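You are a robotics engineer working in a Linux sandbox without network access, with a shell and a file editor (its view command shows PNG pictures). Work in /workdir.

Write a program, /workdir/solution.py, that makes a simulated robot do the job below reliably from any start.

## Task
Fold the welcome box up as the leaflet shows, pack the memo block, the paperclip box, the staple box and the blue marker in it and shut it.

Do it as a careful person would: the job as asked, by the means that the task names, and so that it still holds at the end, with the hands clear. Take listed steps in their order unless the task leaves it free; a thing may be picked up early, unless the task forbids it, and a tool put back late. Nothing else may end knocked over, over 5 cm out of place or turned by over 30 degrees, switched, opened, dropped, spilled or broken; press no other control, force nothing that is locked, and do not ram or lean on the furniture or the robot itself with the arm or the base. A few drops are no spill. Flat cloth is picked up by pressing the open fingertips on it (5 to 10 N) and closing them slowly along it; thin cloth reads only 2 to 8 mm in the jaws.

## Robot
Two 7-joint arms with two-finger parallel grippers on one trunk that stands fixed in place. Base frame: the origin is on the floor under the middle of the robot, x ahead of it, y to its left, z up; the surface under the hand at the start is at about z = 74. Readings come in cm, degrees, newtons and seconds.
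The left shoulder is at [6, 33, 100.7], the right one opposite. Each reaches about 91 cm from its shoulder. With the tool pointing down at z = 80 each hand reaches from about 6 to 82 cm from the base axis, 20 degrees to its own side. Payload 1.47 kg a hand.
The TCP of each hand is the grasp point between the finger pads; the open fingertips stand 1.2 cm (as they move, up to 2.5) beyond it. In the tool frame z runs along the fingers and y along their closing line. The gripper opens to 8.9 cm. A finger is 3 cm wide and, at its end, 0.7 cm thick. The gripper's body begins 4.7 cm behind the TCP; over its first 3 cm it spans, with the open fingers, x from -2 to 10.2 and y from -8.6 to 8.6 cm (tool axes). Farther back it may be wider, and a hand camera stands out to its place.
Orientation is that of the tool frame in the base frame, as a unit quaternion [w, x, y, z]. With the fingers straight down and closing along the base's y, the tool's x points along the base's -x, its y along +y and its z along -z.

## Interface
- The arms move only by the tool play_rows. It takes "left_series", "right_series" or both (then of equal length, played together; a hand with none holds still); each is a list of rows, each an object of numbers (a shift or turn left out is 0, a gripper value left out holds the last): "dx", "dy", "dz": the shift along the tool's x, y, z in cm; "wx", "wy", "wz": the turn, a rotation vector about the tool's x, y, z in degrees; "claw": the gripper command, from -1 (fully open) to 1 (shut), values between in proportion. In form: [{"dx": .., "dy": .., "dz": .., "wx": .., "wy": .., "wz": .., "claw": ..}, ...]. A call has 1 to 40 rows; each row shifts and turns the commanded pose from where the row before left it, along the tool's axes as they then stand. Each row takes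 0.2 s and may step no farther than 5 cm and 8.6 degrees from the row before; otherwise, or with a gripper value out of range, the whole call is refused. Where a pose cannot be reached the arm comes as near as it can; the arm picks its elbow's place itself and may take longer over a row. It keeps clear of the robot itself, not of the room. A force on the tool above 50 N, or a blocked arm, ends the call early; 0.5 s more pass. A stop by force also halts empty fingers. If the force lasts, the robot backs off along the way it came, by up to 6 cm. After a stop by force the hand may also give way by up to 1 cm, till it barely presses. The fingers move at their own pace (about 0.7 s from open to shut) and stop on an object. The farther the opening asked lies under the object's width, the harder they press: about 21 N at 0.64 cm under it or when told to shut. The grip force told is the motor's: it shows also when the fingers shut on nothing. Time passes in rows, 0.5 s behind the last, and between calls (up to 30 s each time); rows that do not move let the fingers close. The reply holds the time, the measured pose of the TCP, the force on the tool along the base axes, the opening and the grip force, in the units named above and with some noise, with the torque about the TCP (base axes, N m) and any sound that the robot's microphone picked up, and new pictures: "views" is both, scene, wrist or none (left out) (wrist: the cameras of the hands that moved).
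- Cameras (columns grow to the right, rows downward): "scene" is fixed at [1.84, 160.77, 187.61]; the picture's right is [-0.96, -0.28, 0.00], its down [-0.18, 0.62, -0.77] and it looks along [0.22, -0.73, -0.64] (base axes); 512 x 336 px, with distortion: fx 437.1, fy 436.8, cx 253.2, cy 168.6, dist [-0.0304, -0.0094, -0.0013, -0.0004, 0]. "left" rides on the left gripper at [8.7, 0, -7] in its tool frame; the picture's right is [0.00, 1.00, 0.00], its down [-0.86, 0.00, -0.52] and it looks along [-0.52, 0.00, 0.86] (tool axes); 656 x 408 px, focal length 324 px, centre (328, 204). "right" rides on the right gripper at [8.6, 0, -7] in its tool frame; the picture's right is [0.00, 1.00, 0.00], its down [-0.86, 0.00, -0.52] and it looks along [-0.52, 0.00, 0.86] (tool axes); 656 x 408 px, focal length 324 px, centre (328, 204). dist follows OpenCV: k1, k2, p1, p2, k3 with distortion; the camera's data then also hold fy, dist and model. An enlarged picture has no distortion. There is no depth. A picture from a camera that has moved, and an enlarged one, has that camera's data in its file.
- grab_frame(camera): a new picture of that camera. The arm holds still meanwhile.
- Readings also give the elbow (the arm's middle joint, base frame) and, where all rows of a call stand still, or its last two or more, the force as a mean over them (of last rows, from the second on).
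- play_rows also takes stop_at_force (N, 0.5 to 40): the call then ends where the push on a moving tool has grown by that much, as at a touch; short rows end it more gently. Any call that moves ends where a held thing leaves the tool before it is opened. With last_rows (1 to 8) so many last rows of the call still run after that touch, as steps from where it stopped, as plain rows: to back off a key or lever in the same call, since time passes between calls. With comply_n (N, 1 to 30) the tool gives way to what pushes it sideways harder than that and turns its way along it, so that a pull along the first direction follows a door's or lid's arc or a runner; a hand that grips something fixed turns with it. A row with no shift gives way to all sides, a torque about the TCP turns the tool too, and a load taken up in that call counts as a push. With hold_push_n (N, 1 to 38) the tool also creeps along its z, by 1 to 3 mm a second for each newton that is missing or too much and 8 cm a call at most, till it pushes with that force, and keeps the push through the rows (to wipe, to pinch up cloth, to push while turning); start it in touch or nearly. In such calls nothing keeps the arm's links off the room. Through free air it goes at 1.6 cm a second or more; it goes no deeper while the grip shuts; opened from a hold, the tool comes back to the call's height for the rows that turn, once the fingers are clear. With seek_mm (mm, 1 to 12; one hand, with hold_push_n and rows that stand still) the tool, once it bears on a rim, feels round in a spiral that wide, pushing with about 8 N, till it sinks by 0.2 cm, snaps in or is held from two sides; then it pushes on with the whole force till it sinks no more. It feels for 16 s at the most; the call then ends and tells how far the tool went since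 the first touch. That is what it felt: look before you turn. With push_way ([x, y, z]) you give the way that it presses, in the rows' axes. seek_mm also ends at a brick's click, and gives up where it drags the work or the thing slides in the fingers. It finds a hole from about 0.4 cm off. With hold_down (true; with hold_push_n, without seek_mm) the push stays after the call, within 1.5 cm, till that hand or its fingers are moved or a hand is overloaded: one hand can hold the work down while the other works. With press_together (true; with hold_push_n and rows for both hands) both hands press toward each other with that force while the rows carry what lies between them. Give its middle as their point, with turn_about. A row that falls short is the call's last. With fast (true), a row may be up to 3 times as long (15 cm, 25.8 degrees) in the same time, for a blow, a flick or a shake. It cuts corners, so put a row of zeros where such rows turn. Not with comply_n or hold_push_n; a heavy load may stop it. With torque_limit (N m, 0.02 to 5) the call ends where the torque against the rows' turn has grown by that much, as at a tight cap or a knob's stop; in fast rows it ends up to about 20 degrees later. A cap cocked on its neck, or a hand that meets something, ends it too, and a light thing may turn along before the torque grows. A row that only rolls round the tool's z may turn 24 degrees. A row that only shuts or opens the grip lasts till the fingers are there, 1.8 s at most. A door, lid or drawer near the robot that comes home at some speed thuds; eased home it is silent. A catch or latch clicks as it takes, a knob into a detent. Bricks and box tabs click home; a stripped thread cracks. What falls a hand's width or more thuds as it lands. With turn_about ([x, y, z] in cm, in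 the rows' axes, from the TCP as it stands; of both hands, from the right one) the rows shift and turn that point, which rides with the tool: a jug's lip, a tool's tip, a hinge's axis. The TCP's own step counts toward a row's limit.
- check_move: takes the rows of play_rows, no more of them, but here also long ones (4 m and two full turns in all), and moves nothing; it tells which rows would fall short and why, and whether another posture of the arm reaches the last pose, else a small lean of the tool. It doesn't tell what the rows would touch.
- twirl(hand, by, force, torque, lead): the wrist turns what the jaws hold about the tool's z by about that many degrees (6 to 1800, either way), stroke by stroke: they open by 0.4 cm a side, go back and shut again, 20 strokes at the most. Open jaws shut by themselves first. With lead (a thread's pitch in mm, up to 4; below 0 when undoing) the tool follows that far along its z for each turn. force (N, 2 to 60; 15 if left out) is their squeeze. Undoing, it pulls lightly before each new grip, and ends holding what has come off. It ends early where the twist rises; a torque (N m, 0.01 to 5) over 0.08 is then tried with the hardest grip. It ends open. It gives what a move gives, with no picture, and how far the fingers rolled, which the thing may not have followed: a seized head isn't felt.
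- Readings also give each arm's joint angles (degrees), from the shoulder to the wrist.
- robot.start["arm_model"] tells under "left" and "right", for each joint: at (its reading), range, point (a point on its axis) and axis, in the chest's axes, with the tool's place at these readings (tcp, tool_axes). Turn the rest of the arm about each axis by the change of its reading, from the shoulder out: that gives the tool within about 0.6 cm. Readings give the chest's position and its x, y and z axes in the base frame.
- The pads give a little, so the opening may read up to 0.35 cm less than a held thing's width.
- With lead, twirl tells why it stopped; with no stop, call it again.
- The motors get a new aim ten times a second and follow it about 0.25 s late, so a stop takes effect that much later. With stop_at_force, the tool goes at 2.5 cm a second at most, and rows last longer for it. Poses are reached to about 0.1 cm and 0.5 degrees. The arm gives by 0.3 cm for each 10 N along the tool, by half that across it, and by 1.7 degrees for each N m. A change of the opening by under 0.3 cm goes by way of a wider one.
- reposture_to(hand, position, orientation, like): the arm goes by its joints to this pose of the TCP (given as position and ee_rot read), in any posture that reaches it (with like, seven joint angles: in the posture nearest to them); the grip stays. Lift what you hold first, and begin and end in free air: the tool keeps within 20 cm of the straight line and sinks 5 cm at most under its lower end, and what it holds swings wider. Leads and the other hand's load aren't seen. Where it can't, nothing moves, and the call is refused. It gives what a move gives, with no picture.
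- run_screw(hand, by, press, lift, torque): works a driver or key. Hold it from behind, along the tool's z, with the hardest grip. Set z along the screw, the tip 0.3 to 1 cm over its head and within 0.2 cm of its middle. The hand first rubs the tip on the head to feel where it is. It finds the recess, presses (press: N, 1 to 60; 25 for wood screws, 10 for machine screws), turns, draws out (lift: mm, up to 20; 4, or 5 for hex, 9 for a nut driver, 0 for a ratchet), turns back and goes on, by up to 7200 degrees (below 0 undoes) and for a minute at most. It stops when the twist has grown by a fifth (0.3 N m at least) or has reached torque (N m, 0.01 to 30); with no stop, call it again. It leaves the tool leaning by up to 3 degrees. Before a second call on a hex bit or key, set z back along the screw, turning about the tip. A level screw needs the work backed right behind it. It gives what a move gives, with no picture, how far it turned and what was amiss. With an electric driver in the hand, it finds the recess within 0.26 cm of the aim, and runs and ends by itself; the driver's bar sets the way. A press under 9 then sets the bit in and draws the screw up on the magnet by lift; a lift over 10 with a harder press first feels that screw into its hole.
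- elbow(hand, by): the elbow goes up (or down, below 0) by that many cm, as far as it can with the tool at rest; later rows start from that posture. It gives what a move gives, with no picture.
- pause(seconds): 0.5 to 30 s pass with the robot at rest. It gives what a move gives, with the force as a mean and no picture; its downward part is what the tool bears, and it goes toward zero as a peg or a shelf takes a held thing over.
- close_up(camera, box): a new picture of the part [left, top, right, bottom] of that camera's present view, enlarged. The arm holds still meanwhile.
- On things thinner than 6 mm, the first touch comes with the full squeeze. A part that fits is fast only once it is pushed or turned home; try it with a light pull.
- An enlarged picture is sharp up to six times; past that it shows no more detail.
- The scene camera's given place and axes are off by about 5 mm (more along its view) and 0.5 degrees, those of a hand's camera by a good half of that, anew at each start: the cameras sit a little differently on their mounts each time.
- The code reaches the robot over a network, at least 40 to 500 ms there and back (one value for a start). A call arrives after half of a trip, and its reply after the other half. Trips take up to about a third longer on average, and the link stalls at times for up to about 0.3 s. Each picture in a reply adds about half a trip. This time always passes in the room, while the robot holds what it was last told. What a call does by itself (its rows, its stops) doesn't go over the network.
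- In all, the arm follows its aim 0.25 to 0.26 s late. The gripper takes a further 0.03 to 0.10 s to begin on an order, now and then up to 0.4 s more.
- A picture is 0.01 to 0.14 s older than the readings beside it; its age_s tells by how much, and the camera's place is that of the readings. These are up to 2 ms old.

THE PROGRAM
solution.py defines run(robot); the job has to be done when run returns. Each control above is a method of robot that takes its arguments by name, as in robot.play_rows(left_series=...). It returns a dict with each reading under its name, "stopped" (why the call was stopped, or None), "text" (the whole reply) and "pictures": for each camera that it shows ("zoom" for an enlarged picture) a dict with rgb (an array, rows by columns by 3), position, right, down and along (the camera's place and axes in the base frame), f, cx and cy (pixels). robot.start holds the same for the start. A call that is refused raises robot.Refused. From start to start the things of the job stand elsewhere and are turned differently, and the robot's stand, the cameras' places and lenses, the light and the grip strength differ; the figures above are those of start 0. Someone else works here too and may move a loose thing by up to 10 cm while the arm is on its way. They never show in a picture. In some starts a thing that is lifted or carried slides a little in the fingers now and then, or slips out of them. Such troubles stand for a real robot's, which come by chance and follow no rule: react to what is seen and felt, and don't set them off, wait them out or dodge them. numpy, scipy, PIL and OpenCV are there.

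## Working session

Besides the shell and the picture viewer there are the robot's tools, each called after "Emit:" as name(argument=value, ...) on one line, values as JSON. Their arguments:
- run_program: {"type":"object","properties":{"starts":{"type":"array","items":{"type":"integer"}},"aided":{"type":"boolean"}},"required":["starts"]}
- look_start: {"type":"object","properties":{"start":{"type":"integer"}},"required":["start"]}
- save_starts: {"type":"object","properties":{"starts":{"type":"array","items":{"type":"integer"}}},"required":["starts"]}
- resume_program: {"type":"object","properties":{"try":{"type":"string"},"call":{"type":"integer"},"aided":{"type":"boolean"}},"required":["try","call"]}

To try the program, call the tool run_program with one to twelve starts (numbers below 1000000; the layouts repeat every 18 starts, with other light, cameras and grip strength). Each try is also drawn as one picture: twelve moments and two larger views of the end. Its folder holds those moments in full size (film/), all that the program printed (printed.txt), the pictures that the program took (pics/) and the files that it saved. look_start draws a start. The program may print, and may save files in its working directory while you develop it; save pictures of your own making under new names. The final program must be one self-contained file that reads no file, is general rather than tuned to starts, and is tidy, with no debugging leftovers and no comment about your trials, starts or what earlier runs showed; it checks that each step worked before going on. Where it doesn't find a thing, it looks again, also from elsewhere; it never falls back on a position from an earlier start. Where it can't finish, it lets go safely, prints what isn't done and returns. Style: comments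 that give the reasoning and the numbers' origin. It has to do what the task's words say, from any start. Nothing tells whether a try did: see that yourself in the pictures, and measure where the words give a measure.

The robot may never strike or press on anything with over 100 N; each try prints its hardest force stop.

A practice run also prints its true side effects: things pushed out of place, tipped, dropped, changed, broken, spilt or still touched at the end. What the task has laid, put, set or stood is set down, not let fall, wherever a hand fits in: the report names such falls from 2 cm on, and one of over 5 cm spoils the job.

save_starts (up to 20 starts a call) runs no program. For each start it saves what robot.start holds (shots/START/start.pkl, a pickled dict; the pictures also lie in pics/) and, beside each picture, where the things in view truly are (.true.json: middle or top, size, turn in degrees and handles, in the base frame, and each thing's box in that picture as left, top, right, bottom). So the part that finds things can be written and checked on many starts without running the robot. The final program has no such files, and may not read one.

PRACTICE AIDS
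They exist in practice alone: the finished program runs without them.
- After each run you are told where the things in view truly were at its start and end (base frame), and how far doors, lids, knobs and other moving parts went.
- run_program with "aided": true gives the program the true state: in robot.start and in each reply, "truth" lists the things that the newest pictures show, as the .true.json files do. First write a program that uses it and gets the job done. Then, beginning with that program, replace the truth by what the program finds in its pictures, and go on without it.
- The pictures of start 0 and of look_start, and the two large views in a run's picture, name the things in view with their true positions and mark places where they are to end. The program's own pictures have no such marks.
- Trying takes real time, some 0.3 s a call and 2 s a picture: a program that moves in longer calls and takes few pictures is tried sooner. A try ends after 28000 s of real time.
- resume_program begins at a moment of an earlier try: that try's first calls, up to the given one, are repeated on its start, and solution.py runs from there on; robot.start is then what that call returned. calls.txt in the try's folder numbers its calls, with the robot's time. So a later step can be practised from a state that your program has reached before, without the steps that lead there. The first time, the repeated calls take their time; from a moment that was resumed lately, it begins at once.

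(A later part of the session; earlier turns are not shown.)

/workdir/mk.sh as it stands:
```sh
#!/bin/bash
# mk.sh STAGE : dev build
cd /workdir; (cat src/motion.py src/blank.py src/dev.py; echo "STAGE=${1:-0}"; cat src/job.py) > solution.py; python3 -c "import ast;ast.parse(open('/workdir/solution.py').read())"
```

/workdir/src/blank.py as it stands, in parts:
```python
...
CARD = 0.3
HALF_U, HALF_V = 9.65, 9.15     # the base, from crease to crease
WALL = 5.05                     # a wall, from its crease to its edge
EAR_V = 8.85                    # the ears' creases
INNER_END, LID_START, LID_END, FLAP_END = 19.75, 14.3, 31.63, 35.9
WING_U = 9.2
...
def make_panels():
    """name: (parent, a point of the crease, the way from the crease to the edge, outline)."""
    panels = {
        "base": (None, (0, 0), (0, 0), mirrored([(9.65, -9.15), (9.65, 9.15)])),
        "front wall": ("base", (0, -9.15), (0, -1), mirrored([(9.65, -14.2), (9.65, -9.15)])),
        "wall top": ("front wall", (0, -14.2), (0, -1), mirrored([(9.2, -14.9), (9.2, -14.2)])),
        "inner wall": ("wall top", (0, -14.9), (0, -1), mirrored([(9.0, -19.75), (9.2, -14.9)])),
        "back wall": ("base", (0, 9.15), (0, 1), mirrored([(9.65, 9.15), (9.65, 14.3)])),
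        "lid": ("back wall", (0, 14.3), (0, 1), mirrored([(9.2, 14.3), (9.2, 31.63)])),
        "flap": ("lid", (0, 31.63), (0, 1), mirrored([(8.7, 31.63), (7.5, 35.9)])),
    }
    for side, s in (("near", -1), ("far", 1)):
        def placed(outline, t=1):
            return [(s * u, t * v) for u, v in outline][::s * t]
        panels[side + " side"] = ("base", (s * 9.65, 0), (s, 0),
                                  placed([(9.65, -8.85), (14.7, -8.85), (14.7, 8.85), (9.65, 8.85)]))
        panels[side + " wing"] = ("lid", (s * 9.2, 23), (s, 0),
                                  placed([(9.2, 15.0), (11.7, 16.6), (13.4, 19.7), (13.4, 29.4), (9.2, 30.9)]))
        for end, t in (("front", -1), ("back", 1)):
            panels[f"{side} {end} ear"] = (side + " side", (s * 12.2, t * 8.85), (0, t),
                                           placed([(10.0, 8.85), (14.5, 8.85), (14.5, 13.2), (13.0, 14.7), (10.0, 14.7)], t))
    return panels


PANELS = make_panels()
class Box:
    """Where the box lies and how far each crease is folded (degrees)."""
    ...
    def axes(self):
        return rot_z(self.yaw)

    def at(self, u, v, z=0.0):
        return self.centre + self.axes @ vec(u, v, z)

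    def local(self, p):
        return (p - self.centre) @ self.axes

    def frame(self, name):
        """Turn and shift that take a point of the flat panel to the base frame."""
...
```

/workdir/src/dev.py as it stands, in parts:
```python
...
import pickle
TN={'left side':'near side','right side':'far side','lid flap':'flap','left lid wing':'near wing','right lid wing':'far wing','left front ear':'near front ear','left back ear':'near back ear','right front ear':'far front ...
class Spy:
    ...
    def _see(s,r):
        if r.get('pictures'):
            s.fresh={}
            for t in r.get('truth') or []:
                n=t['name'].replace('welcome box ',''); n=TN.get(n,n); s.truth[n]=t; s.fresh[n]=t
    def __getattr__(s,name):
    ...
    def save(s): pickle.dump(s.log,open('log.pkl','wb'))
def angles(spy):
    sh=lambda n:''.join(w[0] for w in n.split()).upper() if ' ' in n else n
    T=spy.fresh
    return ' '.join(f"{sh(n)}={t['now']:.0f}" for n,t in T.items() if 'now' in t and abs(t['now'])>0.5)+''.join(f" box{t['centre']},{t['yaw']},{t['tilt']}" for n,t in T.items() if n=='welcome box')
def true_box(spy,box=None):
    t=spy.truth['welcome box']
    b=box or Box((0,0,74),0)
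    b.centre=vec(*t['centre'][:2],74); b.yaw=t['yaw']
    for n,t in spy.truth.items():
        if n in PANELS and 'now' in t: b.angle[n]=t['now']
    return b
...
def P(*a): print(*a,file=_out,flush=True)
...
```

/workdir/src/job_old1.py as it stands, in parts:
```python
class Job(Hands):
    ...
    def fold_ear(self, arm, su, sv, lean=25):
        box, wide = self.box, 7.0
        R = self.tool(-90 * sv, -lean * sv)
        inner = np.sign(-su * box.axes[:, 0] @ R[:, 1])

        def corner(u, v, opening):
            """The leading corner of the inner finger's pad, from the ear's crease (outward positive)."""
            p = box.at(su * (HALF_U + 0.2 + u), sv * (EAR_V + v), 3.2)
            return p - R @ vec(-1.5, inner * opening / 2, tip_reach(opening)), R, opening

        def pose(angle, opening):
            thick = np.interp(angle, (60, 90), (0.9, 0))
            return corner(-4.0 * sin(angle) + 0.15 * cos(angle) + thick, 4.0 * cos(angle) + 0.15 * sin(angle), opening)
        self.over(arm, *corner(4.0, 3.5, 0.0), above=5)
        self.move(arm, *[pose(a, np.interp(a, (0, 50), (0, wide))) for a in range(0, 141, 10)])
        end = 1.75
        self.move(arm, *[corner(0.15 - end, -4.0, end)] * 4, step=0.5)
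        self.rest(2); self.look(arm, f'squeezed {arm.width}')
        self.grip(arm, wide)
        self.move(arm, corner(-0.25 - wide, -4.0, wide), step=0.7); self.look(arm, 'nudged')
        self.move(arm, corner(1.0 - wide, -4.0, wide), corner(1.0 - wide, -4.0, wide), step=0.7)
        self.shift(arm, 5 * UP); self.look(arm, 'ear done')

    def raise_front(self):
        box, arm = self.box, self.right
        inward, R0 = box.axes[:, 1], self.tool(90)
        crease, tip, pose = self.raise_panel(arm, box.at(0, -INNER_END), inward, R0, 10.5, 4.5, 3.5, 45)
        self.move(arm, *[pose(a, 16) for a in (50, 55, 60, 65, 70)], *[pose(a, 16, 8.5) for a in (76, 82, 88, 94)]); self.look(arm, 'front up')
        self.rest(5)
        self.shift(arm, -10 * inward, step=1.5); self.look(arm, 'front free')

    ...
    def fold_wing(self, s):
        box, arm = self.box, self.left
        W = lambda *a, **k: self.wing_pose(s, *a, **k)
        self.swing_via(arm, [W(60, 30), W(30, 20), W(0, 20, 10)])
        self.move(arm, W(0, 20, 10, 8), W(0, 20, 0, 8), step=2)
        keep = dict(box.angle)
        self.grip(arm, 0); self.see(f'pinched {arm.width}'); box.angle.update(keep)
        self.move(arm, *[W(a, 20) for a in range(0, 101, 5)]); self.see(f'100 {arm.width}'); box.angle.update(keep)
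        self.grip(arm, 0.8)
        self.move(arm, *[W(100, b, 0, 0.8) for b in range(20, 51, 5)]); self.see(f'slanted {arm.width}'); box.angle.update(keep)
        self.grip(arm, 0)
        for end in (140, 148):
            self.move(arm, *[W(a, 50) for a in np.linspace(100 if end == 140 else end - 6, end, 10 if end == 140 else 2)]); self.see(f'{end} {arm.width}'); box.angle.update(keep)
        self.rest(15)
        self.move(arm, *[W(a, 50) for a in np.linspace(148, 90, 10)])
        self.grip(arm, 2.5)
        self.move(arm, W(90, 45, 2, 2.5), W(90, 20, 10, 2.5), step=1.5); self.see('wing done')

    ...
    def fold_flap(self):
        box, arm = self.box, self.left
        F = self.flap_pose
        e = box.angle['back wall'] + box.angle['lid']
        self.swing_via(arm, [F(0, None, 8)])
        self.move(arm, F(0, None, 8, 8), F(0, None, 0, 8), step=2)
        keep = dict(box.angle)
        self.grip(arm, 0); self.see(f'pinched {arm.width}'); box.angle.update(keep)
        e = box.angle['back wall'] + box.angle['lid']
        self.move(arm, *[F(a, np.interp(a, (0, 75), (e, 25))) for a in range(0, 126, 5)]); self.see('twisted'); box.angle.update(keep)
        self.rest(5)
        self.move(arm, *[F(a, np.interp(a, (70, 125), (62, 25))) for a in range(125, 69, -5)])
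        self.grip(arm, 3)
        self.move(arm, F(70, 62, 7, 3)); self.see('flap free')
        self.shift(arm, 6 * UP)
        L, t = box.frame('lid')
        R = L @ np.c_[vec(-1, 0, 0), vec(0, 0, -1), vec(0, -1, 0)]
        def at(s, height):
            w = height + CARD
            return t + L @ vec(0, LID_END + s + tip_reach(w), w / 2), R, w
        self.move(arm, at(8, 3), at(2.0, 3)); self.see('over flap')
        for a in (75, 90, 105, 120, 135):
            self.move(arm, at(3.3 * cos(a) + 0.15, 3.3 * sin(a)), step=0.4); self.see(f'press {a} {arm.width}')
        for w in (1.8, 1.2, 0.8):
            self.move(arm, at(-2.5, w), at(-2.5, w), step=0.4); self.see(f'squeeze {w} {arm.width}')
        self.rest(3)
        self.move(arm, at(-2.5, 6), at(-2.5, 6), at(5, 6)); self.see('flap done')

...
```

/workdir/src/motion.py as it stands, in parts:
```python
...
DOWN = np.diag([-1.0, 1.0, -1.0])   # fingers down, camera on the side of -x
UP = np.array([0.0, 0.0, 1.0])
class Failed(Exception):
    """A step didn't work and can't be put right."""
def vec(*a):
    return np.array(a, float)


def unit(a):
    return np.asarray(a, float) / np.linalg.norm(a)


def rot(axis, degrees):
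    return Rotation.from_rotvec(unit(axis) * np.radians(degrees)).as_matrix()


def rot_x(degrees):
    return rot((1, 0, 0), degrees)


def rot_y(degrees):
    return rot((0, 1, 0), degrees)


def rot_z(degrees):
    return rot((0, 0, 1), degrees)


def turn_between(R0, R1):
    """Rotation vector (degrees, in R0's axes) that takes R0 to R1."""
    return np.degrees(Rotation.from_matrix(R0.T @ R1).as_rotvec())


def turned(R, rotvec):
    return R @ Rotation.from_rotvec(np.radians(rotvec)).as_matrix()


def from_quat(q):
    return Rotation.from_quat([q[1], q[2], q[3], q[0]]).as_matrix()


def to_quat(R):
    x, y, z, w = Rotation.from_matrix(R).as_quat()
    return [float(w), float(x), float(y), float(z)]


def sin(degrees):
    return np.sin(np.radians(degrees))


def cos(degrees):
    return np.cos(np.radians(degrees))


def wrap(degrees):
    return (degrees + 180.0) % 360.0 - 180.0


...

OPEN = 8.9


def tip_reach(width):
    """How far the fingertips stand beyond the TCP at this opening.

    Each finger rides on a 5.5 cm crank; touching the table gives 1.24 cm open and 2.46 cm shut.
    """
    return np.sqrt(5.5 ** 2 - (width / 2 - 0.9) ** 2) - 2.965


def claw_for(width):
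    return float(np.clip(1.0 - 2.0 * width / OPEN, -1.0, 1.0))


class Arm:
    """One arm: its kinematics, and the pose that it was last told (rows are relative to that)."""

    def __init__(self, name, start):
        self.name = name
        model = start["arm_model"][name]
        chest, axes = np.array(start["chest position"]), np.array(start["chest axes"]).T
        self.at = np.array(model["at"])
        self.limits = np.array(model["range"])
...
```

```bash
cd /workdir && cp src/motion.py src/motion_old1.py && python3 - <<'E'
s=open('src/motion.py').read()
head=s[:s.index("class Arm:")]
head+='''def pose_for(point, R, opening, x=0.0, finger=0):
    """The pose that brings a fingertip to a point.

    x picks the place across the finger (its corners are at +-1.5), finger the pad (-1 or 1; 0 is
    midway between them).
    """
    return point - R @ vec(x, finger * opening / 2, tip_reach(opening)), R, opening


def backed(pose, distance, opening=None):
    """The pose drawn back along the fingers."""
    p, R, width = pose
    return p - distance * R[:, 2], R, width if opening is None else opening


def raised(pose, height):
    return (pose[0] + height * UP, *pose[1:])


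def hull(pose):
    """Outermost points of the hand: fingertips, knuckles, body, camera and wrist."""
    p, R, opening = pose
    tip, half = tip_reach(opening), opening / 2
    points = [(sx * x, sy * y, z) for sx in (-1, 1) for sy in (-1, 1)
              for x, y, z in ((1.5, half + 0.7, tip), (2.0, half + 4.2, -4.7), (3.7, 4.0, -8.0), (4.0, 4.0, -WRIST))]
    return p + np.array(points + [(10.2, -2.0, -6.0), (10.2, 2.0, -6.0)]) @ R.T


class Arm:
    """One arm's readings, and the pose that it was last told (rows are relative to that)."""

    def __init__(self, name, start):
        self.name, self.side = name, 1 if name == "left" else -1
        self.shoulder = start["chest position"] + start["arm_model"][name]["point"][0] @ np.array(start["chest axes"])
        self.read(start)
        self.opening = min(self.width, OPEN)

    def read(self, reply):
        n = self.name
        self.pos, self.ori = np.array(reply[n + "_position"]), from_quat(reply[n + "_ee_rot"])
        self.force = np.array(reply.get(n + "_mean force", reply[n + "_force"]))
        self.torque = np.array(reply[n + "_ft_torque"])
        self.width = reply[n + "_width"]
        # Rows count from the commanded pose, which force control and stops shift unseen. It is
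        # the measured pose less the arm's give: 0.03 cm/N along the tool, half of that across it.
        self.p, self.R = self.pos - self.ori @ (vec(0.015, 0.015, 0.03) * (self.ori.T @ self.force)), self.ori

    @property
    def pose(self):
        return self.p, self.R, self.opening


class Hands:
    """Moves both arms along paths: lists of (TCP, tool axes, opening) in the base frame."""

    def __init__(self, robot):
        self.robot = robot
        self.left, self.right = Arm("left", robot.start), Arm("right", robot.start)
        self.heard = ""

    def take(self, reply):
        self.heard += reply["text"]
        self.left.read(reply)
        self.right.read(reply)
        return reply

    @staticmethod
    def steps(arm, path, step, turn):
        """Cut a path into poses one row apart."""
        poses, (p0, R0, w0) = [], arm.pose
        for p1, R1, w1 in path:
            rotvec = turn_between(R0, R1)
            n = int(max(1, np.ceil(max(np.linalg.norm(p1 - p0) / step, np.linalg.norm(rotvec) / turn) - 1e-6)))
            for s in np.arange(1, n + 1) / n:
                poses.append((p0 + (p1 - p0) * s, turned(R0, rotvec * s), w0 + (w1 - w0) * s))
            p0, R0, w0 = p1, R1, w1
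        return poses

    @staticmethod
    def rows(arm, poses):
        rows, (p0, R0, w0) = [], arm.pose
        for p, R, w in poses:
            shift = np.r_[R0.T @ (p - p0), turn_between(R0, R)]
            rows.append(dict(zip(("dx", "dy", "dz", "wx", "wy", "wz"), map(float, shift))))
            if abs(w - w0) > 1e-6:
                rows[-1]["claw"] = claw_for(w)
            p0, R0, w0 = p, R, w
        return rows

    def move(self, arm, *path, step=4.0, turn=8.0, push=None, carrying=False, **options):
        """Follow a path, pressing with the force vector `push` if given; tells whether it got to the end."""
        poses = self.steps(arm, path, step, turn)
        while poses:
            if push is not None:
                options.update(hold_push_n=float(np.linalg.norm(push)), push_way=[float(a) for a in arm.R.T @ unit(push)])
            reply = self.take(self.robot.play_rows(**{arm.name + "_series": self.rows(arm, poses[:40])}, **options))
            why = reply["stopped"] or ""
            row = re.search(r"row (\\d+)", why)
            done = min(int(row.group(1)) if row else 40, len(poses))
            arm.opening = poses[done - 1][2]
            # Card that touches both fingers counts as held, so letting off it ends a call too.
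            if "held thing left" in why and not carrying:
                poses = self.steps(arm, poses[done:] or poses[-1:], step, turn)
            elif why and ("stop_at_force" in options or "held thing left" in why):
                return False
            elif why or push is None and "short by" in reply["text"] and np.linalg.norm(arm.p - poses[done - 1][0]) > 1:
                raise Failed(f"the {arm.name} arm was stopped")
            else:
                poses = poses[done:]
        return True

    def shift(self, arm, by, **options):
        return self.move(arm, (arm.p + by, arm.R, arm.opening), **options)

    def grip(self, arm, opening):
        return self.move(arm, *[(arm.p, arm.R, opening)] * 2)

    def press(self, arm, force, rows, **options):
        self.move(arm, *[arm.pose] * rows, push=force, **options)

    def rest(self, seconds=0.5):
        self.take(self.robot.pause(seconds=seconds))

    def reachable(self, arm, path):
        rows = self.rows(arm, path)
        text = self.robot.check_move(**{arm.name + "_series": rows})["text"]
        if "fall short" in text: P('   check', len(rows), text[:170])
        return "fall short" not in text

    def travel(self, arm, via, hover, then=()):
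        """Go to `hover` by the free point `via`, where the hand turns.

        The wrist's roll has about 500 degrees of range, so the turn goes the way round that leaves
        the poses in `then` within reach. If neither does, the elbow is put right first.
        """
        for fresh in (False, True):
            rotvec = turn_between(arm.R, hover[1])
            for extra in (0, -360 * np.sign(rotvec[2])):
                route = [(via, turned(arm.R, rotvec * s) @ rot_z(extra * s), hover[2]) for s in np.linspace(0, 1, 9 if extra else 3)]
                route[0] = via, arm.R, arm.opening
                if self.reachable(arm, [*route, hover, *then]):
                    return self.move(arm, *route, hover)
            if not fresh:
                self.straighten(arm, via, hover[1])
        raise Failed(f"the {arm.name} arm can't reach its work")

    def straighten(self, arm, via, R):
        """Take up an elbow-up posture at a free point, upright and with the camera turned as in R."""
        self.move(arm, (via, arm.R, arm.opening))
        upright = rot(np.cross(R[:, 2], -UP) + 1e-9, np.degrees(np.arccos(np.clip(-R[2, 2], -1, 1)))) @ R
        bearing = np.degrees(np.arctan2(*(via - arm.shoulder)[1::-1]))
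        roll = wrap(np.degrees(np.arctan2(upright[1, 0], upright[0, 0])) - bearing)
        like = [-arm.side * bearing, 0, 0, 115, 0, 65, arm.side * roll]
        try:
            self.take(self.robot.reposture_to(hand=arm.name, position=[float(a) for a in via], orientation=to_quat(upright),
                                              like=[float(a) for a in like]))
        except self.robot.Refused as e:
            P('   refused', str(e)[:150])
            self.take(self.robot.elbow(hand=arm.name, by=15))
'''
head=head.replace("OPEN = 8.9\n","OPEN = 8.9\nWRIST = 24.7    # from the TCP back to the wrist's middle, by the arm model\n")
open('src/motion.py','w').write(head)
E
cat > src/job.py <<'E'

class Job(Hands):
    def __init__(self, robot):
        super().__init__(robot)
        for c in ('scene','right','left'):
            if 'welcome box' not in robot.truth: robot.grab_frame(camera=c)
        self.box = true_box(robot)
        self.home = Box(self.box.centre, self.box.yaw)

    def see(self, arm, tag=''):
        box = self.box
        keep = dict(box.angle)
        self.robot.grab_frame(camera=arm if isinstance(arm, str) else arm.name); true_box(self.robot, box); F = self.robot.fresh
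        for n in PANELS:
            if n not in F: box.angle[n] = keep[n]
        if 'lid' in F and 'back wall' not in F:
            pv = box.local(vec(*F['lid']['pivot'])); box.angle['back wall'] = float(np.degrees(np.arctan2(pv[2] - 0.15, pv[1] - 9.15)))
        P(self.robot.n, tag, angles(self.robot), *[f"{a.name[0]} {box.local(a.pos)} F{np.round(box.axes.T @ a.force, 0)}" for a in (self.left, self.right) if a is arm or arm == 'scene'])

    # ------------------------------------------------------------ getting about

    def tool(self, yaw, lean=0.0, away=0.0):
        """Tool axes: the camera toward the robot (yaw 0), the front (90), the leaflet (180) or the lid (270);
        the wrist leaning toward the front by `lean` and toward the leaflet by `away`."""
        return self.box.axes @ rot_y(away) @ rot_x(lean) @ rot_z(yaw) @ DOWN

    def station(self, arm):
        """A free point on the arm's side of the box, above the standing lid and the leaflet (27 cm)."""
        return self.box.at(-2, 22 * arm.side, 35)

    def go(self, arm, hover, then=()):
        self.travel(arm, self.station(arm), hover, then)

    def leave(self, arm):
        """Draw back along the fingers, then rise to the station."""
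        self.move(arm, backed(arm.pose, 3), raised(backed(arm.pose, 3), 7), (self.station(arm), arm.R, arm.opening))

    def hold_pose(self, arm, u, v, lean=25):
        return pose_for(self.box.at(u, v, CARD), self.tool(180 + 90 * arm.side, -lean * arm.side), 6.5, x=1.5)

    def hold(self, arm, u, v, lean=25):
        """Set both fingertips on the base."""
        pose = self.hold_pose(arm, u, v, lean)
        self.go(arm, raised(pose, 9), [pose])
        self.move(arm, raised(pose, 0.5))
        self.press(arm, -10 * UP, 8)

    def brace(self, arm, force, against=(0, 0, 0)):
        """Press down, and take out the sideways strain that this leaves in the arm."""
        self.press(arm, -force * UP, 8, hold_down=True)
        for _ in range(2):
            off = (arm.force - against) * vec(1, 1, 0)
            if np.linalg.norm(off) < 2:
                break
            self.move(arm, *[(arm.p + 0.08 * off, arm.R, arm.opening)] * 3, push=-force * UP, hold_down=True)

    def best_place(self, needs):
        """Where the box should lie for these (arm, pose), which move with it."""
        box, home = self.box, self.home
        wrists = box.local(np.array([p - WRIST * R[:, 2] for _, (p, R, _) in needs]))
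        shoulders = np.array([arm.shoulder for arm, _ in needs])
        base = np.array([(*corner, 0) for corner in PANELS["base"][3]])
        points = box.local(np.vstack([hull(pose) for _, pose in needs] + [box.corners(name) for name in PANELS]))
        best = None
        for turn in range(-30, 31, 5):
            for u in np.arange(-9, 9.1, 1.5):
                for v in np.arange(-18, 12.1, 2):
                    place = Box(box.at(u, v), box.yaw + turn)
                    stretch = np.linalg.norm(place.centre + wrists @ place.axes.T - shoulders, axis=1)
                    pu, pv, pz = home.local(place.centre + points @ place.axes.T).T
                    over = max(0, (pu - 15.2 - 0.7 * pz).max(), (-20.5 - pv[pz < 3.5]).max(initial=0), (-20.5 - pu).max() - 99,
                               -14.7 - home.local(place.centre + base @ place.axes.T)[:, 0].min())
                    cost = (max(0, 28 - stretch.min()) ** 2 + max(0, stretch.max() - 65) ** 2 + 100 * over
                            + 0.1 * np.hypot(u, v) + 0.05 * abs(turn) + 2 * bool(u or v or turn))
                    if best is None or cost < best[0]:
                        best = cost, place, (u, v, turn, stretch.min(), stretch.max(), over)
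        P('  place', np.array(best[2]))
        return best[1]

    def carried(self, arm, place):
        turn = rot_z(place.yaw - self.box.yaw)
        return place.centre + turn @ (arm.p - self.box.centre), turn @ arm.R, arm.opening

    def arrange(self, holder, needs, pinched=False):
        """Slide the box, under the holder's fingertips, to where the next poses are in easy reach."""
        box, place = self.box, self.best_place([(holder, holder.pose), *needs])
        if np.linalg.norm(place.centre - box.centre) > 0.1 or place.yaw != box.yaw:
            if not pinched:
                self.press(holder, -8 * UP, 6)
            self.move(holder, self.carried(holder, place), step=0.8, turn=2, push=None if pinched else -8 * UP)
            box.centre, box.yaw = place.centre, place.yaw
            P('  meant', box.centre, box.yaw)

    # ------------------------------------------------------------ walls

    def edge_pose(self, edge, inward, R0, opening):
        """The fingers side by side at a flat panel's edge, one a little ahead of the other."""
        x = 1.5 * np.sign(inward @ R0[:, 0])
        y = (opening / 2 + 0.3) * np.sign(np.cross(UP, inward) @ R0[:, 1])
        a, b = vec(x, -y, tip_reach(opening)), vec(x, y, tip_reach(opening))
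        R = rot_z(5) @ R0
        return (edge + R0 @ vec(0, -y, 0) - 0.7 * inward - R @ a, R, opening), a, b

    def raise_panel(self, arm, edge, inward, R0, length, opening, force):
        start, a, b = self.edge_pose(edge, inward, R0, opening)
        tip, R = (a + b) / 2, start[1]
        self.move(arm, raised(start, 4), raised(start, 0.4))
        for _ in range(4):
            self.press(arm, -4 * UP, 5)
            if arm.force[2] > 2.5:
                break
        table = arm.pos[2]
        self.move(arm, *[(arm.pos + 0.05 * UP + 0.4 * inward, R, opening)] * 7, push=9 * inward)
        p, path = vec(*arm.p[:2], table + 0.05), []
        roll = np.degrees(0.98 / (opening + 0.6))
        for pivot, axis, angle, rows in ((b, UP, 0, 1), (b, inward, -roll, 6), (a, UP, -11, 6), (b, inward, roll, 3), (b, UP, 6, 3)):
            for _ in range(rows):
                turn = rot(axis, angle / rows)
                p, R = p + R @ pivot - turn @ R @ pivot, turn @ R
                path.append((p, R, opening))
        self.move(arm, *path, push=9 * inward)
        crease = arm.pos + arm.ori @ tip + length * inward
        crease[2] = self.box.centre[2] + CARD / 2

        def pose(angle, lean, reach=None):
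            out, normal = -cos(angle) * inward + sin(angle) * UP, -sin(angle) * inward - cos(angle) * UP
            R = rot(np.cross(inward, UP), lean) @ R0
            p = crease + (reach or length) * out + CARD / 2 * normal
            if not reach:
                p += np.interp(angle, (35, 60), (0.7, 1.2)) * R[:, 2]
            return p - R @ tip, R, opening
        ahead = (arm.p - arm.pos) @ inward * inward
        path = [pose(a, np.interp(length * sin(a), (0.9, 1.9), (0, 16))) for a in np.linspace(np.degrees(0.9 / length), 46, 14)]
        self.move(arm, *[(p + ahead, R, w) for p, R, w in path], push=force * inward)
        return crease, tip, pose

    def side_poses(self, arm, s):
        inward, R0 = self.box.axes @ vec(-s, 0, 0), self.tool(90 - 90 * s)
        edge = self.box.at(s * (HALF_U + WALL), 3.5 * arm.side)
        start = self.edge_pose(edge, inward, R0, 6.0)[0]
        leaning = pose_for(edge + 1.5 * UP - inward, rot(np.cross(inward, UP), 16) @ R0, 6.0)
        return edge, inward, R0, [start, leaning, pose_for(edge + 7 * inward + 2.5 * UP, R0, 6.0)]

    def fold_side(self, name, arm, holder):
        box, s = self.box, PANELS[name][2][0]
        self.hold(holder, -s, 6 * holder.side)
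        self.arrange(holder, [(arm, pose) for pose in self.side_poses(arm, s)[3]])
        self.brace(holder, 36, box.axes @ vec(-5 * s, 0, 0))
        poses = self.side_poses(arm, s)[3]
        self.go(arm, raised(poses[0], 8), poses)
        self.see(arm, name)
        edge, inward, R0, _ = self.side_poses(arm, s)
        crease, tip, pose = self.raise_panel(arm, edge, inward, R0, WALL, 6.0, 9)
        path = [pose(a, 16) for a in (54, 61, 68)] + [pose(a, np.interp(a, (75, 100), (16, 0)), 3.9) for a in range(75, 146, 7)]
        self.move(arm, *path, pose(150, 0, 3.9))
        for _ in range(2):
            off = arm.pos + arm.ori @ tip - crease
            angle = np.degrees(np.arctan2(off[2], -off @ inward)) + 2.2
            self.shift(arm, 1.5 * (pose(147, 0, 3.9)[0] - pose(angle, 0, 3.9)[0]))
        self.rest(14); P('  held', angle, box.axes.T @ arm.force)
        out = crease - 2.0 * inward + 4 * UP - R0 @ tip, R0, 6.0
        self.move(arm, *[pose(a, 0, 3.9) for a in (135, 120, 105, 90)], out, raised(out, 7))
        self.see(arm, 'done')
        if box.angle[name] < 70: raise Failed(name)

    def ear_pose(self, su, sv, away, u, v, opening):
        """The leading corner of the inner finger's pad, from the ear's crease (outward is positive)."""
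        R = self.tool(-90 * sv, -25 * sv, away)
        point = self.box.at(su * (HALF_U + 0.2 + u), sv * (EAR_V + v), 3.2)
        return pose_for(point, R, opening, x=-1.5, finger=np.sign(-su * self.box.axes[:, 0] @ R[:, 1]))

    def fold_ear(self, name, arm, holder):
        box, wide = self.box, 7.0
        su, sv = np.sign(PANELS[name][1])
        self.arrange(holder, [(arm, self.ear_pose(su, sv, 0, *at)) for at in ((4, 3.5, 0), (-2.5, -3, wide))])
        self.brace(holder, 22)
        corner = lambda *at: self.ear_pose(su, sv, 0, *at)

        def pose(angle, opening):
            thick = np.interp(angle, (60, 90), (0.9, 0))
            return corner(-4.0 * sin(angle) + 0.15 * cos(angle) + thick, 4.0 * cos(angle) + 0.15 * sin(angle), opening)
        self.go(arm, raised(corner(4.0, 3.5, 0.0), 7), [corner(4.0, 3.5, 0.0), pose(70, wide), pose(140, wide)])
        self.see(arm, name)
        end = 1.75
        self.move(arm, raised(corner(4.0, 3.5, 0.0), 4), corner(4.0, 3.5, 0.0), *[pose(a, np.interp(a, (0, 50), (0, wide))) for a in range(0, 141, 10)])
        self.move(arm, *[corner(0.15 - end, -4.0, end)] * 4, step=0.5)
        self.rest(2)
        self.grip(arm, wide)
        self.move(arm, corner(-0.25 - wide, -4.0, wide), *[corner(1.0 - wide, -4.0, wide)] * 2, step=0.7)
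        self.shift(arm, 7 * UP); self.see(arm, 'ear done')
        if box.angle[name] < 70: raise Failed(name)

    def raise_front(self):
        box, arm = self.box, self.right
        poses = lambda: [self.edge_pose(box.at(0, -INNER_END), box.axes[:, 1], self.tool(90), 4.5)[0], pose_for(box.at(0, -9, 3), self.tool(90, 16), 4.5)]
        self.arrange(self.left, [(arm, pose) for pose in poses()])
        self.brace(self.left, 30, 5 * box.axes[:, 1])
        self.go(arm, raised(poses()[0], 8), poses())
        self.see(arm, 'front')
        inward = box.axes[:, 1]
        crease, tip, pose = self.raise_panel(arm, box.at(0, -INNER_END), inward, self.tool(90), 10.5, 4.5, 3.5)
        self.move(arm, *[pose(a, 16) for a in (50, 55, 60, 65, 70)], *[pose(a, 16, 8.5) for a in (76, 82, 88, 94)])
        self.rest(5)
        self.shift(arm, -10 * inward, step=1.5); self.see(arm, 'front free')

    def roll_front(self):
        box, arm = self.box, self.right

        def corner(v, z, lean, opening):
            R = self.tool(180, lean)
            return pose_for(box.at(0, v, z), R, opening, finger=np.sign(box.axes[:, 1] @ R[:, 1]))

        def pose(a):
            top = min(a, 90)
            hinge = vec(0, -HALF_V + 0.7 * sin(top), 5.2 + 0.7 * cos(top))
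            p = hinge + 3.6 * vec(0, sin(a), cos(a)) + 0.15 * vec(0, -cos(a), sin(a))
            lean = np.interp(a, (0, 90, 165), (15, 22, 0))
            v = p[1] - np.interp(a, (60, 90), (0.6, 0))
            return corner(v, p[2], lean, np.interp(a, (20, 60), (0, 6)) if a < 90 else (v + 9.3) * cos(lean) + np.interp(a, (90, 135), (1.2, 0)))
        self.shift(arm, 6 * UP)
        self.go(arm, corner(-19, 15, 15, 0), [corner(-19, 7, 15, 0), pose(90), pose(150)])
        self.move(arm, corner(-19, 7, 15, 0))
        self.move(arm, corner(-15, 8, 15, 0), corner(-12, 9, 15, 0), corner(-9.6, 9.3, 15, 0), step=0.8)
        self.move(arm, *[pose(a) for a in (20, 40, 60, 75, 90, 105, 120, 135, 150)], step=0.4, turn=3); self.see(arm, 'rolled')
        low = lambda w, z=0.45: corner(-9.3 + w, z, 0, w)
        self.move(arm, low(3.1, 1.2), low(3.1), step=0.3, turn=3)
        self.heard = ""
        self.move(arm, *[low(w) for w in (2.6, 2.2, 1.8, 1.4, 1.0) for _ in range(2)])
        self.grip(arm, 0); self.see(arm, f'latched {arm.width} {"click" in self.heard}')

    # ------------------------------------------------------------ lid

    def posed(self, **angles):
        """A copy of the box with some creases folded otherwise."""
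        box = Box(self.box.centre, self.box.yaw)
        box.angle = {**self.box.angle, **{name.replace("_", " "): angle for name, angle in angles.items()}}
        return box

    def flap_pose(self, wall, lid, flap, opening=0.0):
        F, t = self.posed(back_wall=wall, lid=lid, flap=flap).frame("flap")
        R = F @ np.c_[(-1, 0, 0), (0, 0, -1), (0, -1, 0)]
        return pose_for(t + F @ vec(0, LID_END + 1.8, CARD / 2), R, 0.3)[:2] + (opening,)

    def raise_back(self):
        box, arm, holder = self.box, self.left, self.right
        self.leave(arm)
        self.arrange(holder, [(arm, self.flap_pose(*at)) for at in ((0, 25, 0), (40, 15, 0), (88, 12, 0))] + [(holder, self.hold_pose(holder, 4, 8, 10))], pinched=True)
        self.see(holder, 'carried')
        level, edge, tilt = holder.pose, box.at(0, -HALF_V - CARD / 2), rot(box.axes[:, 0], 12)
        tilted = lambda pose: (edge + tilt @ (pose[0] - edge), tilt @ pose[1], pose[2])
        pose = tilted(self.flap_pose(-2, -2, 18, 6.0))
        self.go(arm, raised(backed(pose, 7), 6), [backed(pose, 6), pose, self.flap_pose(40, 15, 0), self.flap_pose(88, 12, 0)])
        self.move(holder, tilted(level), turn=2)
        self.move(arm, backed(pose, 6)); self.see(arm, 'tilted')
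        self.move(arm, pose, step=2)
        self.grip(arm, 2)
        self.move(holder, level, turn=2)
        self.grip(holder, 4)
        self.move(arm, self.flap_pose(4, 20, 4, 2.0), step=1)
        self.grip(arm, 0)
        self.shift(holder, 9 * UP)
        self.hold(holder, 0, 1, 28)
        self.brace(holder, 30); self.see('scene', 'held')
        for lo, hi in ((4, 32), (32, 60), (60, 88)):
            first = self.flap_pose(lo, 14, 0)
            ahead = (arm.p - first[0]) @ first[1][:, 2]
            self.move(arm, *[backed(self.flap_pose(a, 14, 0), -ahead) for a in np.linspace(lo, hi, 13)], push=-8 * arm.R[:, 2]); self.see('scene', f'pulled {hi} {ahead:.2f}')
        self.rest(6)
        self.move(arm, *[self.flap_pose(w, l, 0) for w, l in zip(np.linspace(86, 58, 8), np.linspace(20, 60, 8))]); self.see('scene', 'creased')
        self.rest(3)
        self.move(arm, *[self.flap_pose(w, l, 0) for w, l in zip(np.linspace(58, 49, 6), np.linspace(60, 35, 6))])
        self.grip(arm, 5)
        self.move(arm, backed(arm.pose, 6)); self.see('scene', 'back up')

    def on_panel(self, box, name, s, slant, point, opening, finger=0):
        """The fingers along a panel, pointing at the lid's hinge and slanting toward its middle."""
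        F, t = box.frame(name)
        z, x = vec(-s * sin(slant), -cos(slant), 0), vec(-s * cos(slant), sin(slant), 0)
        R = F @ np.c_[x, np.cross(z, x), z]
        return pose_for(t + F @ point, R, opening, x=1.5, finger=finger * np.sign(R[:, 1] @ F[:, 2]))

    def twist_pose(self, name, fold, opening=0.0):
        s = PANELS[name][2][0]
        point = vec(s * (WING_U + 2.2), 28.4, CARD / 2)
        return self.on_panel(self.posed(**{name: fold}), name, s, 22, point, 0.3)[:2] + (opening,)

    def squeeze_pose(self, name, fold, opening=None):
        s, r = PANELS[name][2][0], 3.1
        inward, depth = -r * cos(fold) - 0.15 * sin(fold), r * sin(fold) - 0.15 * cos(fold)
        if opening is None:
            opening = depth + np.interp(fold, (100, 135, 163), (2.5, 0.25, -0.05))
        return self.on_panel(self.box, "lid", s, 33, vec(s * (WING_U - inward), 28.3, CARD / 2 + depth), opening, finger=1)

    def fold_wing(self, name):
        box, arm, holder = self.box, self.left, self.right
        twist, squeeze = lambda *a: self.twist_pose(name, *a), lambda *a: self.squeeze_pose(name, *a)
        poses = lambda: [twist(0, 7.5), twist(65), twist(130), twist(70), squeeze(50), squeeze(163)]
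        self.arrange(holder, [(arm, pose) for pose in poses()])
        self.brace(holder, 34)
        self.go(arm, backed(twist(0, 7.5), 9), poses())
        self.see('scene', name)
        self.move(arm, backed(twist(0, 7.5), 8), twist(0, 7.5), step=2)
        self.grip(arm, 0)
        self.move(arm, *[twist(a) for a in range(0, 131, 5)]); keep = dict(box.angle); self.see('scene', f'twisted {arm.width} {arm.torque}'); box.angle = keep
        self.rest(3)
        self.move(arm, *[twist(a) for a in range(130, 74, -5)])
        self.grip(arm, 2.5)
        self.move(arm, backed(twist(75, 2.5), 5), step=1.5); self.see('scene', 'let go')
        self.move(arm, backed(squeeze(45), 6), squeeze(45), step=2)
        for lo, hi in ((45, 100), (100, 135), (135, 163)):
            self.move(arm, *[squeeze(a) for a in np.linspace(lo, hi, 5)[1:]], squeeze(hi), step=0.4); keep = dict(box.angle); self.see('scene', f'swept {hi} {arm.width}'); box.angle = keep
        self.rest(8)
        self.move(arm, *[squeeze(a) for a in (150, 135, 120, 105, 90, 75)], step=0.5)
        self.move(arm, backed(squeeze(75), 7), step=2); self.see('scene', 'wing done')

    def rim_pose(self, v=-8.8):
        R = self.tool(180, 38)
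        return pose_for(self.box.at(0, v, 5.35), R, 3.0, finger=np.sign(R[2, 1]))

    def clamp_rim(self):
        arm, pose = self.right, self.rim_pose()
        self.go(arm, raised(pose, 6), [pose])
        self.move(arm, raised(pose, 0.5))
        self.press(arm, -20 * UP, 12, hold_down=True)

    def fold_flap(self):
        box, arm = self.box, self.left
        wall, lid = box.angle["back wall"], box.angle["lid"]

        def pose(fold, opening=0.0):
            share = np.interp(fold, (20, 110), (1, min(1, 48 / (wall + lid))))
            return self.flap_pose(wall * share, lid * share, fold, opening)
        self.go(arm, backed(pose(0, 7.5), 8), [pose(a) for a in (0, 40, 80, 120)])
        self.move(arm, pose(0, 7.5), step=2)
        self.grip(arm, 0)
        self.move(arm, *[pose(a) for a in range(0, 126, 5)]); self.see('scene', f'twisted {arm.width} {arm.torque}')
        self.rest(8)
        self.move(arm, *[pose(a) for a in range(125, 74, -5)])
        self.grip(arm, 4)
        self.move(arm, backed(arm.pose, 6)); self.see('scene', 'flap done')


def run(robot):
    robot=Spy(robot); j=Job(robot); L,R=j.left,j.right; box=j.box
    try:
      if STAGE>0:
        j.home=Box(*HOME); j.see('scene','start')
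        for n,a in KNOWN.items():
            if n not in robot.fresh: box.angle[n]=a
      if STAGE<=0:
        for arm in (R,L): j.straighten(arm,j.station(arm),j.tool(180+90*arm.side))
        j.fold_side('near side',R,L)
        j.leave(L)
        j.fold_side('far side',L,R)
      if STAGE<=1:
        j.fold_ear('far back ear',L,R); j.fold_ear('near back ear',L,R)
        j.leave(R); j.hold(L,0,3,20)
        j.fold_ear('far front ear',R,L); j.fold_ear('near front ear',R,L)
      if STAGE<=2:
        j.raise_front(); j.roll_front()
      if STAGE<=3:
        j.raise_back()
      if STAGE<=4:
        j.fold_wing('far wing'); j.fold_wing('near wing')
      if STAGE<=5:
        j.leave(R); j.clamp_rim(); j.fold_flap()
    except Failed as e: P('FAILED',e)
    finally: robot.save()
E
cat >> src/blank.py <<'E'

    def corners(self, name, z=CARD / 2):
        R, t = self.frame(name)
        return t + np.array([(u, v, z) for u, v in PANELS[name][3]]) @ R.T
E
sed -i 's/for w in (.click.,.thud.,.short.):/for w in ("click","thud","short") if name!="check_move" else ():/' src/dev.py
./mk.sh 0
```

```text
(no output)
```

Emit:
run_program(starts=[6,0], aided=true)

```text
start 6: the program ran to its end; ended at 405 s after 191 calls; force stops 1, the hardest at 58 N; side effects: pack is still touched; pack inner is still touched; picture: runs/038_start6/film.png
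truly, at the start (base frame, cm): welcome box middle [45.5, 6.1, 74.1], turned 15.0 degrees; memo block middle [51.8, -34.4, 75.3], turned -83.0 degrees; welcome box inside top [45.5, 6.2, 74.3], turned 15.0 degrees; paperclip box middle [54.1, -24.9, 75.4], turned -167.0 degrees; staple box middle [46.7, -26.6, 75.3], turned -174.0 degrees; blue marker middle [53.6, -43.0, 75.3], turned 102.0 degrees; blue marker cap middle [48.9, -43.9, 75.3], turned 102.0 degrees; welcome box front wall middle [48.6, -5.3, 74.1], turned to -0.0 degrees (shut 90.0, open 0.0); welcome box wall top middle [49.3, -8.0, 74.1], turned to -0.0 degrees (shut 90.0, open 0.0); welcome box inner wall middle [50.0, -10.8, 74.1], turned to -0.0 degrees (shut 90.0, open 0.0); welcome box left front ear middle [36.8, -8.4, 74.1], turned to -0.0 degrees (shut 90.0, open 0.0); welcome box left side middle [33.7, 2.9, 74.1], turned to 0.0 degrees (shut 90.0, open 0.0); welcome box right front ear middle [60.4, -2.1, 74.1], turned to -0.0 degrees (shut 90.0, open 0.0); stationery tray middle [51.7, -33.9, 74.7], turned -171.0 degrees; blue plug middle [58.3, -52.8, 74.6], turned 0.0 degrees; welcome box right side middle [57.3, 9.2, 74.1], turned to 0.0 degrees (shut 90.0, open 0.0)
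truly, at the end (base frame, cm): welcome box middle [43.8, 13.2, 74.1], turned 20.0 degrees; memo block middle [51.8, -34.4, 75.3], turned -83.0 degrees; welcome box inside top [43.7, 13.4, 74.3], turned 20.0 degrees; paperclip box middle [54.1, -24.9, 75.4], turned -167.0 degrees; staple box middle [46.7, -26.6, 75.3], turned -174.0 degrees; blue marker middle [53.6, -43.0, 75.3], turned 102.0 degrees; welcome box left side middle [34.6, 9.9, 76.7], turned to 87.8 degrees (shut 90.0, open 0.0); welcome box left front ear middle [40.3, 2.6, 76.8], turned to 90.8 degrees (shut 90.0, open 0.0); welcome box lid flap middle [32.5, 44.9, 74.2], turned to 0.0 degrees (shut 90.0, open 0.0); welcome box front wall middle [47.4, 3.2, 76.3], turned to 55.0 degrees (shut 90.0, open 0.0); welcome box inner wall middle [47.3, 3.2, 81.1], turned to 5.5 degrees (shut 90.0, open 0.0); welcome box right front ear middle [53.0, 7.2, 76.7], turned to 92.0 degrees (shut 90.0, open 0.0); welcome box right side middle [52.9, 16.4, 76.7], turned to 90.0 degrees (shut 90.0, open 0.0); welcome box left back ear middle [34.3, 19.2, 76.8], turned to 90.5 degrees (shut 90.0, open 0.0); welcome box right back ear middle [47.2, 23.8, 76.7], turned to 90.3 degrees (shut 90.0, open 0.0); welcome box back wall middle [39.8, 24.2, 74.2], turned to 0.0 degrees (shut 90.0, open 0.0)
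truly, parts that move: welcome box front wall turns from 90 (shut) to 0 (open) degrees: -0 at the start, -0 to 90.7 on the way, 55 at the end; welcome box wall top turns from 90 (shut) to 0 (open) degrees: -0 at the start, -0 to 96.6 on the way, 58.6 at the end; welcome box inner wall turns from 90 (shut) to 0 (open) degrees: -0 at the start, -0 to 21.2 on the way, 5.5 at the end; welcome box left front ear turns from 90 (shut) to 0 (open) degrees: -0 at the start, -27.9 to 160.9 on the way, 90.8 at the end; welcome box left side turns from 90 (shut) to 0 (open) degrees: 0 at the start, 0 to 146.5 on the way, 87.8 at the end; welcome box right front ear turns from 90 (shut) to 0 (open) degrees: -0 at the start, -43.9 to 160.5 on the way, 92 at the end; welcome box right side turns from 90 (shut) to 0 (open) degrees: 0 at the start, 0 to 150.6 on the way, 90 at the end; welcome box back wall turns from 90 (shut) to 0 (open) degrees: -0 at the start, -0 to 0.3 on the way, 0 at the end

start 0: the program ran to its end; ended at 4 s after 1 calls; force stops 0; side effects: none; picture: runs/038_start0/film.png
truly, at the start (base frame, cm): welcome box middle [38.1, 29.9, 74.1], turned 23.0 degrees; memo block middle [45.4, -11.5, 75.3], turned -31.0 degrees; welcome box inside top [38.1, 30.0, 74.3], turned 23.0 degrees; paperclip box middle [39.4, -3.8, 75.4], turned -115.0 degrees; staple box middle [36.1, -10.7, 75.3], turned -122.0 degrees; blue marker middle [53.2, -15.4, 75.3], turned 153.0 degrees; green plug middle [61.1, -34.6, 74.6], turned 0.0 degrees; black plug middle [57.2, -36.8, 74.6], turned 0.0 degrees; blue marker cap middle [51.0, -19.6, 75.3], turned 153.0 degrees; welcome box front wall middle [42.7, 19.1, 74.1], turned to -0.0 degrees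 (shut 90.0, open 0.0); welcome box wall top middle [43.8, 16.4, 74.1], turned to -0.0 degrees (shut 90.0, open 0.0); welcome box left side middle [26.9, 25.1, 74.1], turned to 0.0 degrees (shut 90.0, open 0.0); welcome box left front ear middle [31.5, 14.3, 74.1], turned to -0.0 degrees (shut 90.0, open 0.0); welcome box inner wall middle [45.0, 13.8, 74.1], turned to -0.0 degrees (shut 90.0, open 0.0); welcome box right side middle [49.4, 34.6, 74.1], turned to 0.0 degrees (shut 90.0, open 0.0); welcome box back wall middle [33.6, 40.7, 74.1], turned to -0.0 degrees (shut 90.0, open 0.0)
truly, at the end (base frame, cm): welcome box middle [38.1, 29.9, 74.1], turned 23.0 degrees; memo block middle [45.4, -11.5, 75.3], turned -31.0 degrees; welcome box inside top [38.1, 30.0, 74.3], turned 23.0 degrees; paperclip box middle [39.4, -3.8, 75.4], turned -115.0 degrees; staple box middle [36.1, -10.7, 75.3], turned -122.0 degrees; blue marker middle [53.2, -15.4, 75.3], turned 153.0 degrees; stationery tray middle [44.9, -11.2, 74.7], turned -119.0 degrees; welcome box front wall middle [42.7, 19.1, 74.1], turned to -0.0 degrees (shut 90.0, open 0.0); welcome box wall top middle [43.8, 16.4, 74.1], turned to -0.0 degrees (shut 90.0, open 0.0); welcome box left side middle [26.9, 25.1, 74.1], turned to 0.0 degrees (shut 90.0, open 0.0); welcome box inner wall middle [45.0, 13.8, 74.1], turned to -0.0 degrees (shut 90.0, open 0.0); welcome box left front ear middle [31.5, 14.3, 74.1], turned to -0.0 degrees (shut 90.0, open 0.0); welcome box right side middle [49.4, 34.6, 74.1], turned to 0.0 degrees (shut 90.0, open 0.0); blue marker cap middle [51.0, -19.6, 75.3], turned 153.0 degrees; welcome box back wall middle [33.6, 40.7, 74.1], turned to -0.0 degrees (shut 90.0, open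 0.0); welcome box right front ear middle [54.0, 23.8, 74.1], turned to -0.0 degrees (shut 90.0, open 0.0)
truly, parts that move: welcome box front wall turns from 90 (shut) to 0 (open) degrees: -0 at the start, -0 to -0 on the way, -0 at the end; welcome box wall top turns from 90 (shut) to 0 (open) degrees: -0 at the start, -0 to -0 on the way, -0 at the end; welcome box left side turns from 90 (shut) to 0 (open) degrees: 0 at the start, 0 to 0 on the way, 0 at the end; welcome box left front ear turns from 90 (shut) to 0 (open) degrees: -0 at the start, -0 to -0 on the way, -0 at the end; welcome box inner wall turns from 90 (shut) to 0 (open) degrees: -0 at the start, -0 to -0 on the way, -0 at the end; welcome box right side turns from 90 (shut) to 0 (open) degrees: 0 at the start, 0 to 0 on the way, 0 at the end; welcome box back wall turns from 90 (shut) to 0 (open) degrees: -0 at the start, -0 to -0 on the way, -0 at the end; welcome box right front ear turns from 90 (shut) to 0 (open) degrees: -0 at the start, -0 to -0 on the way, -0 at the end
```

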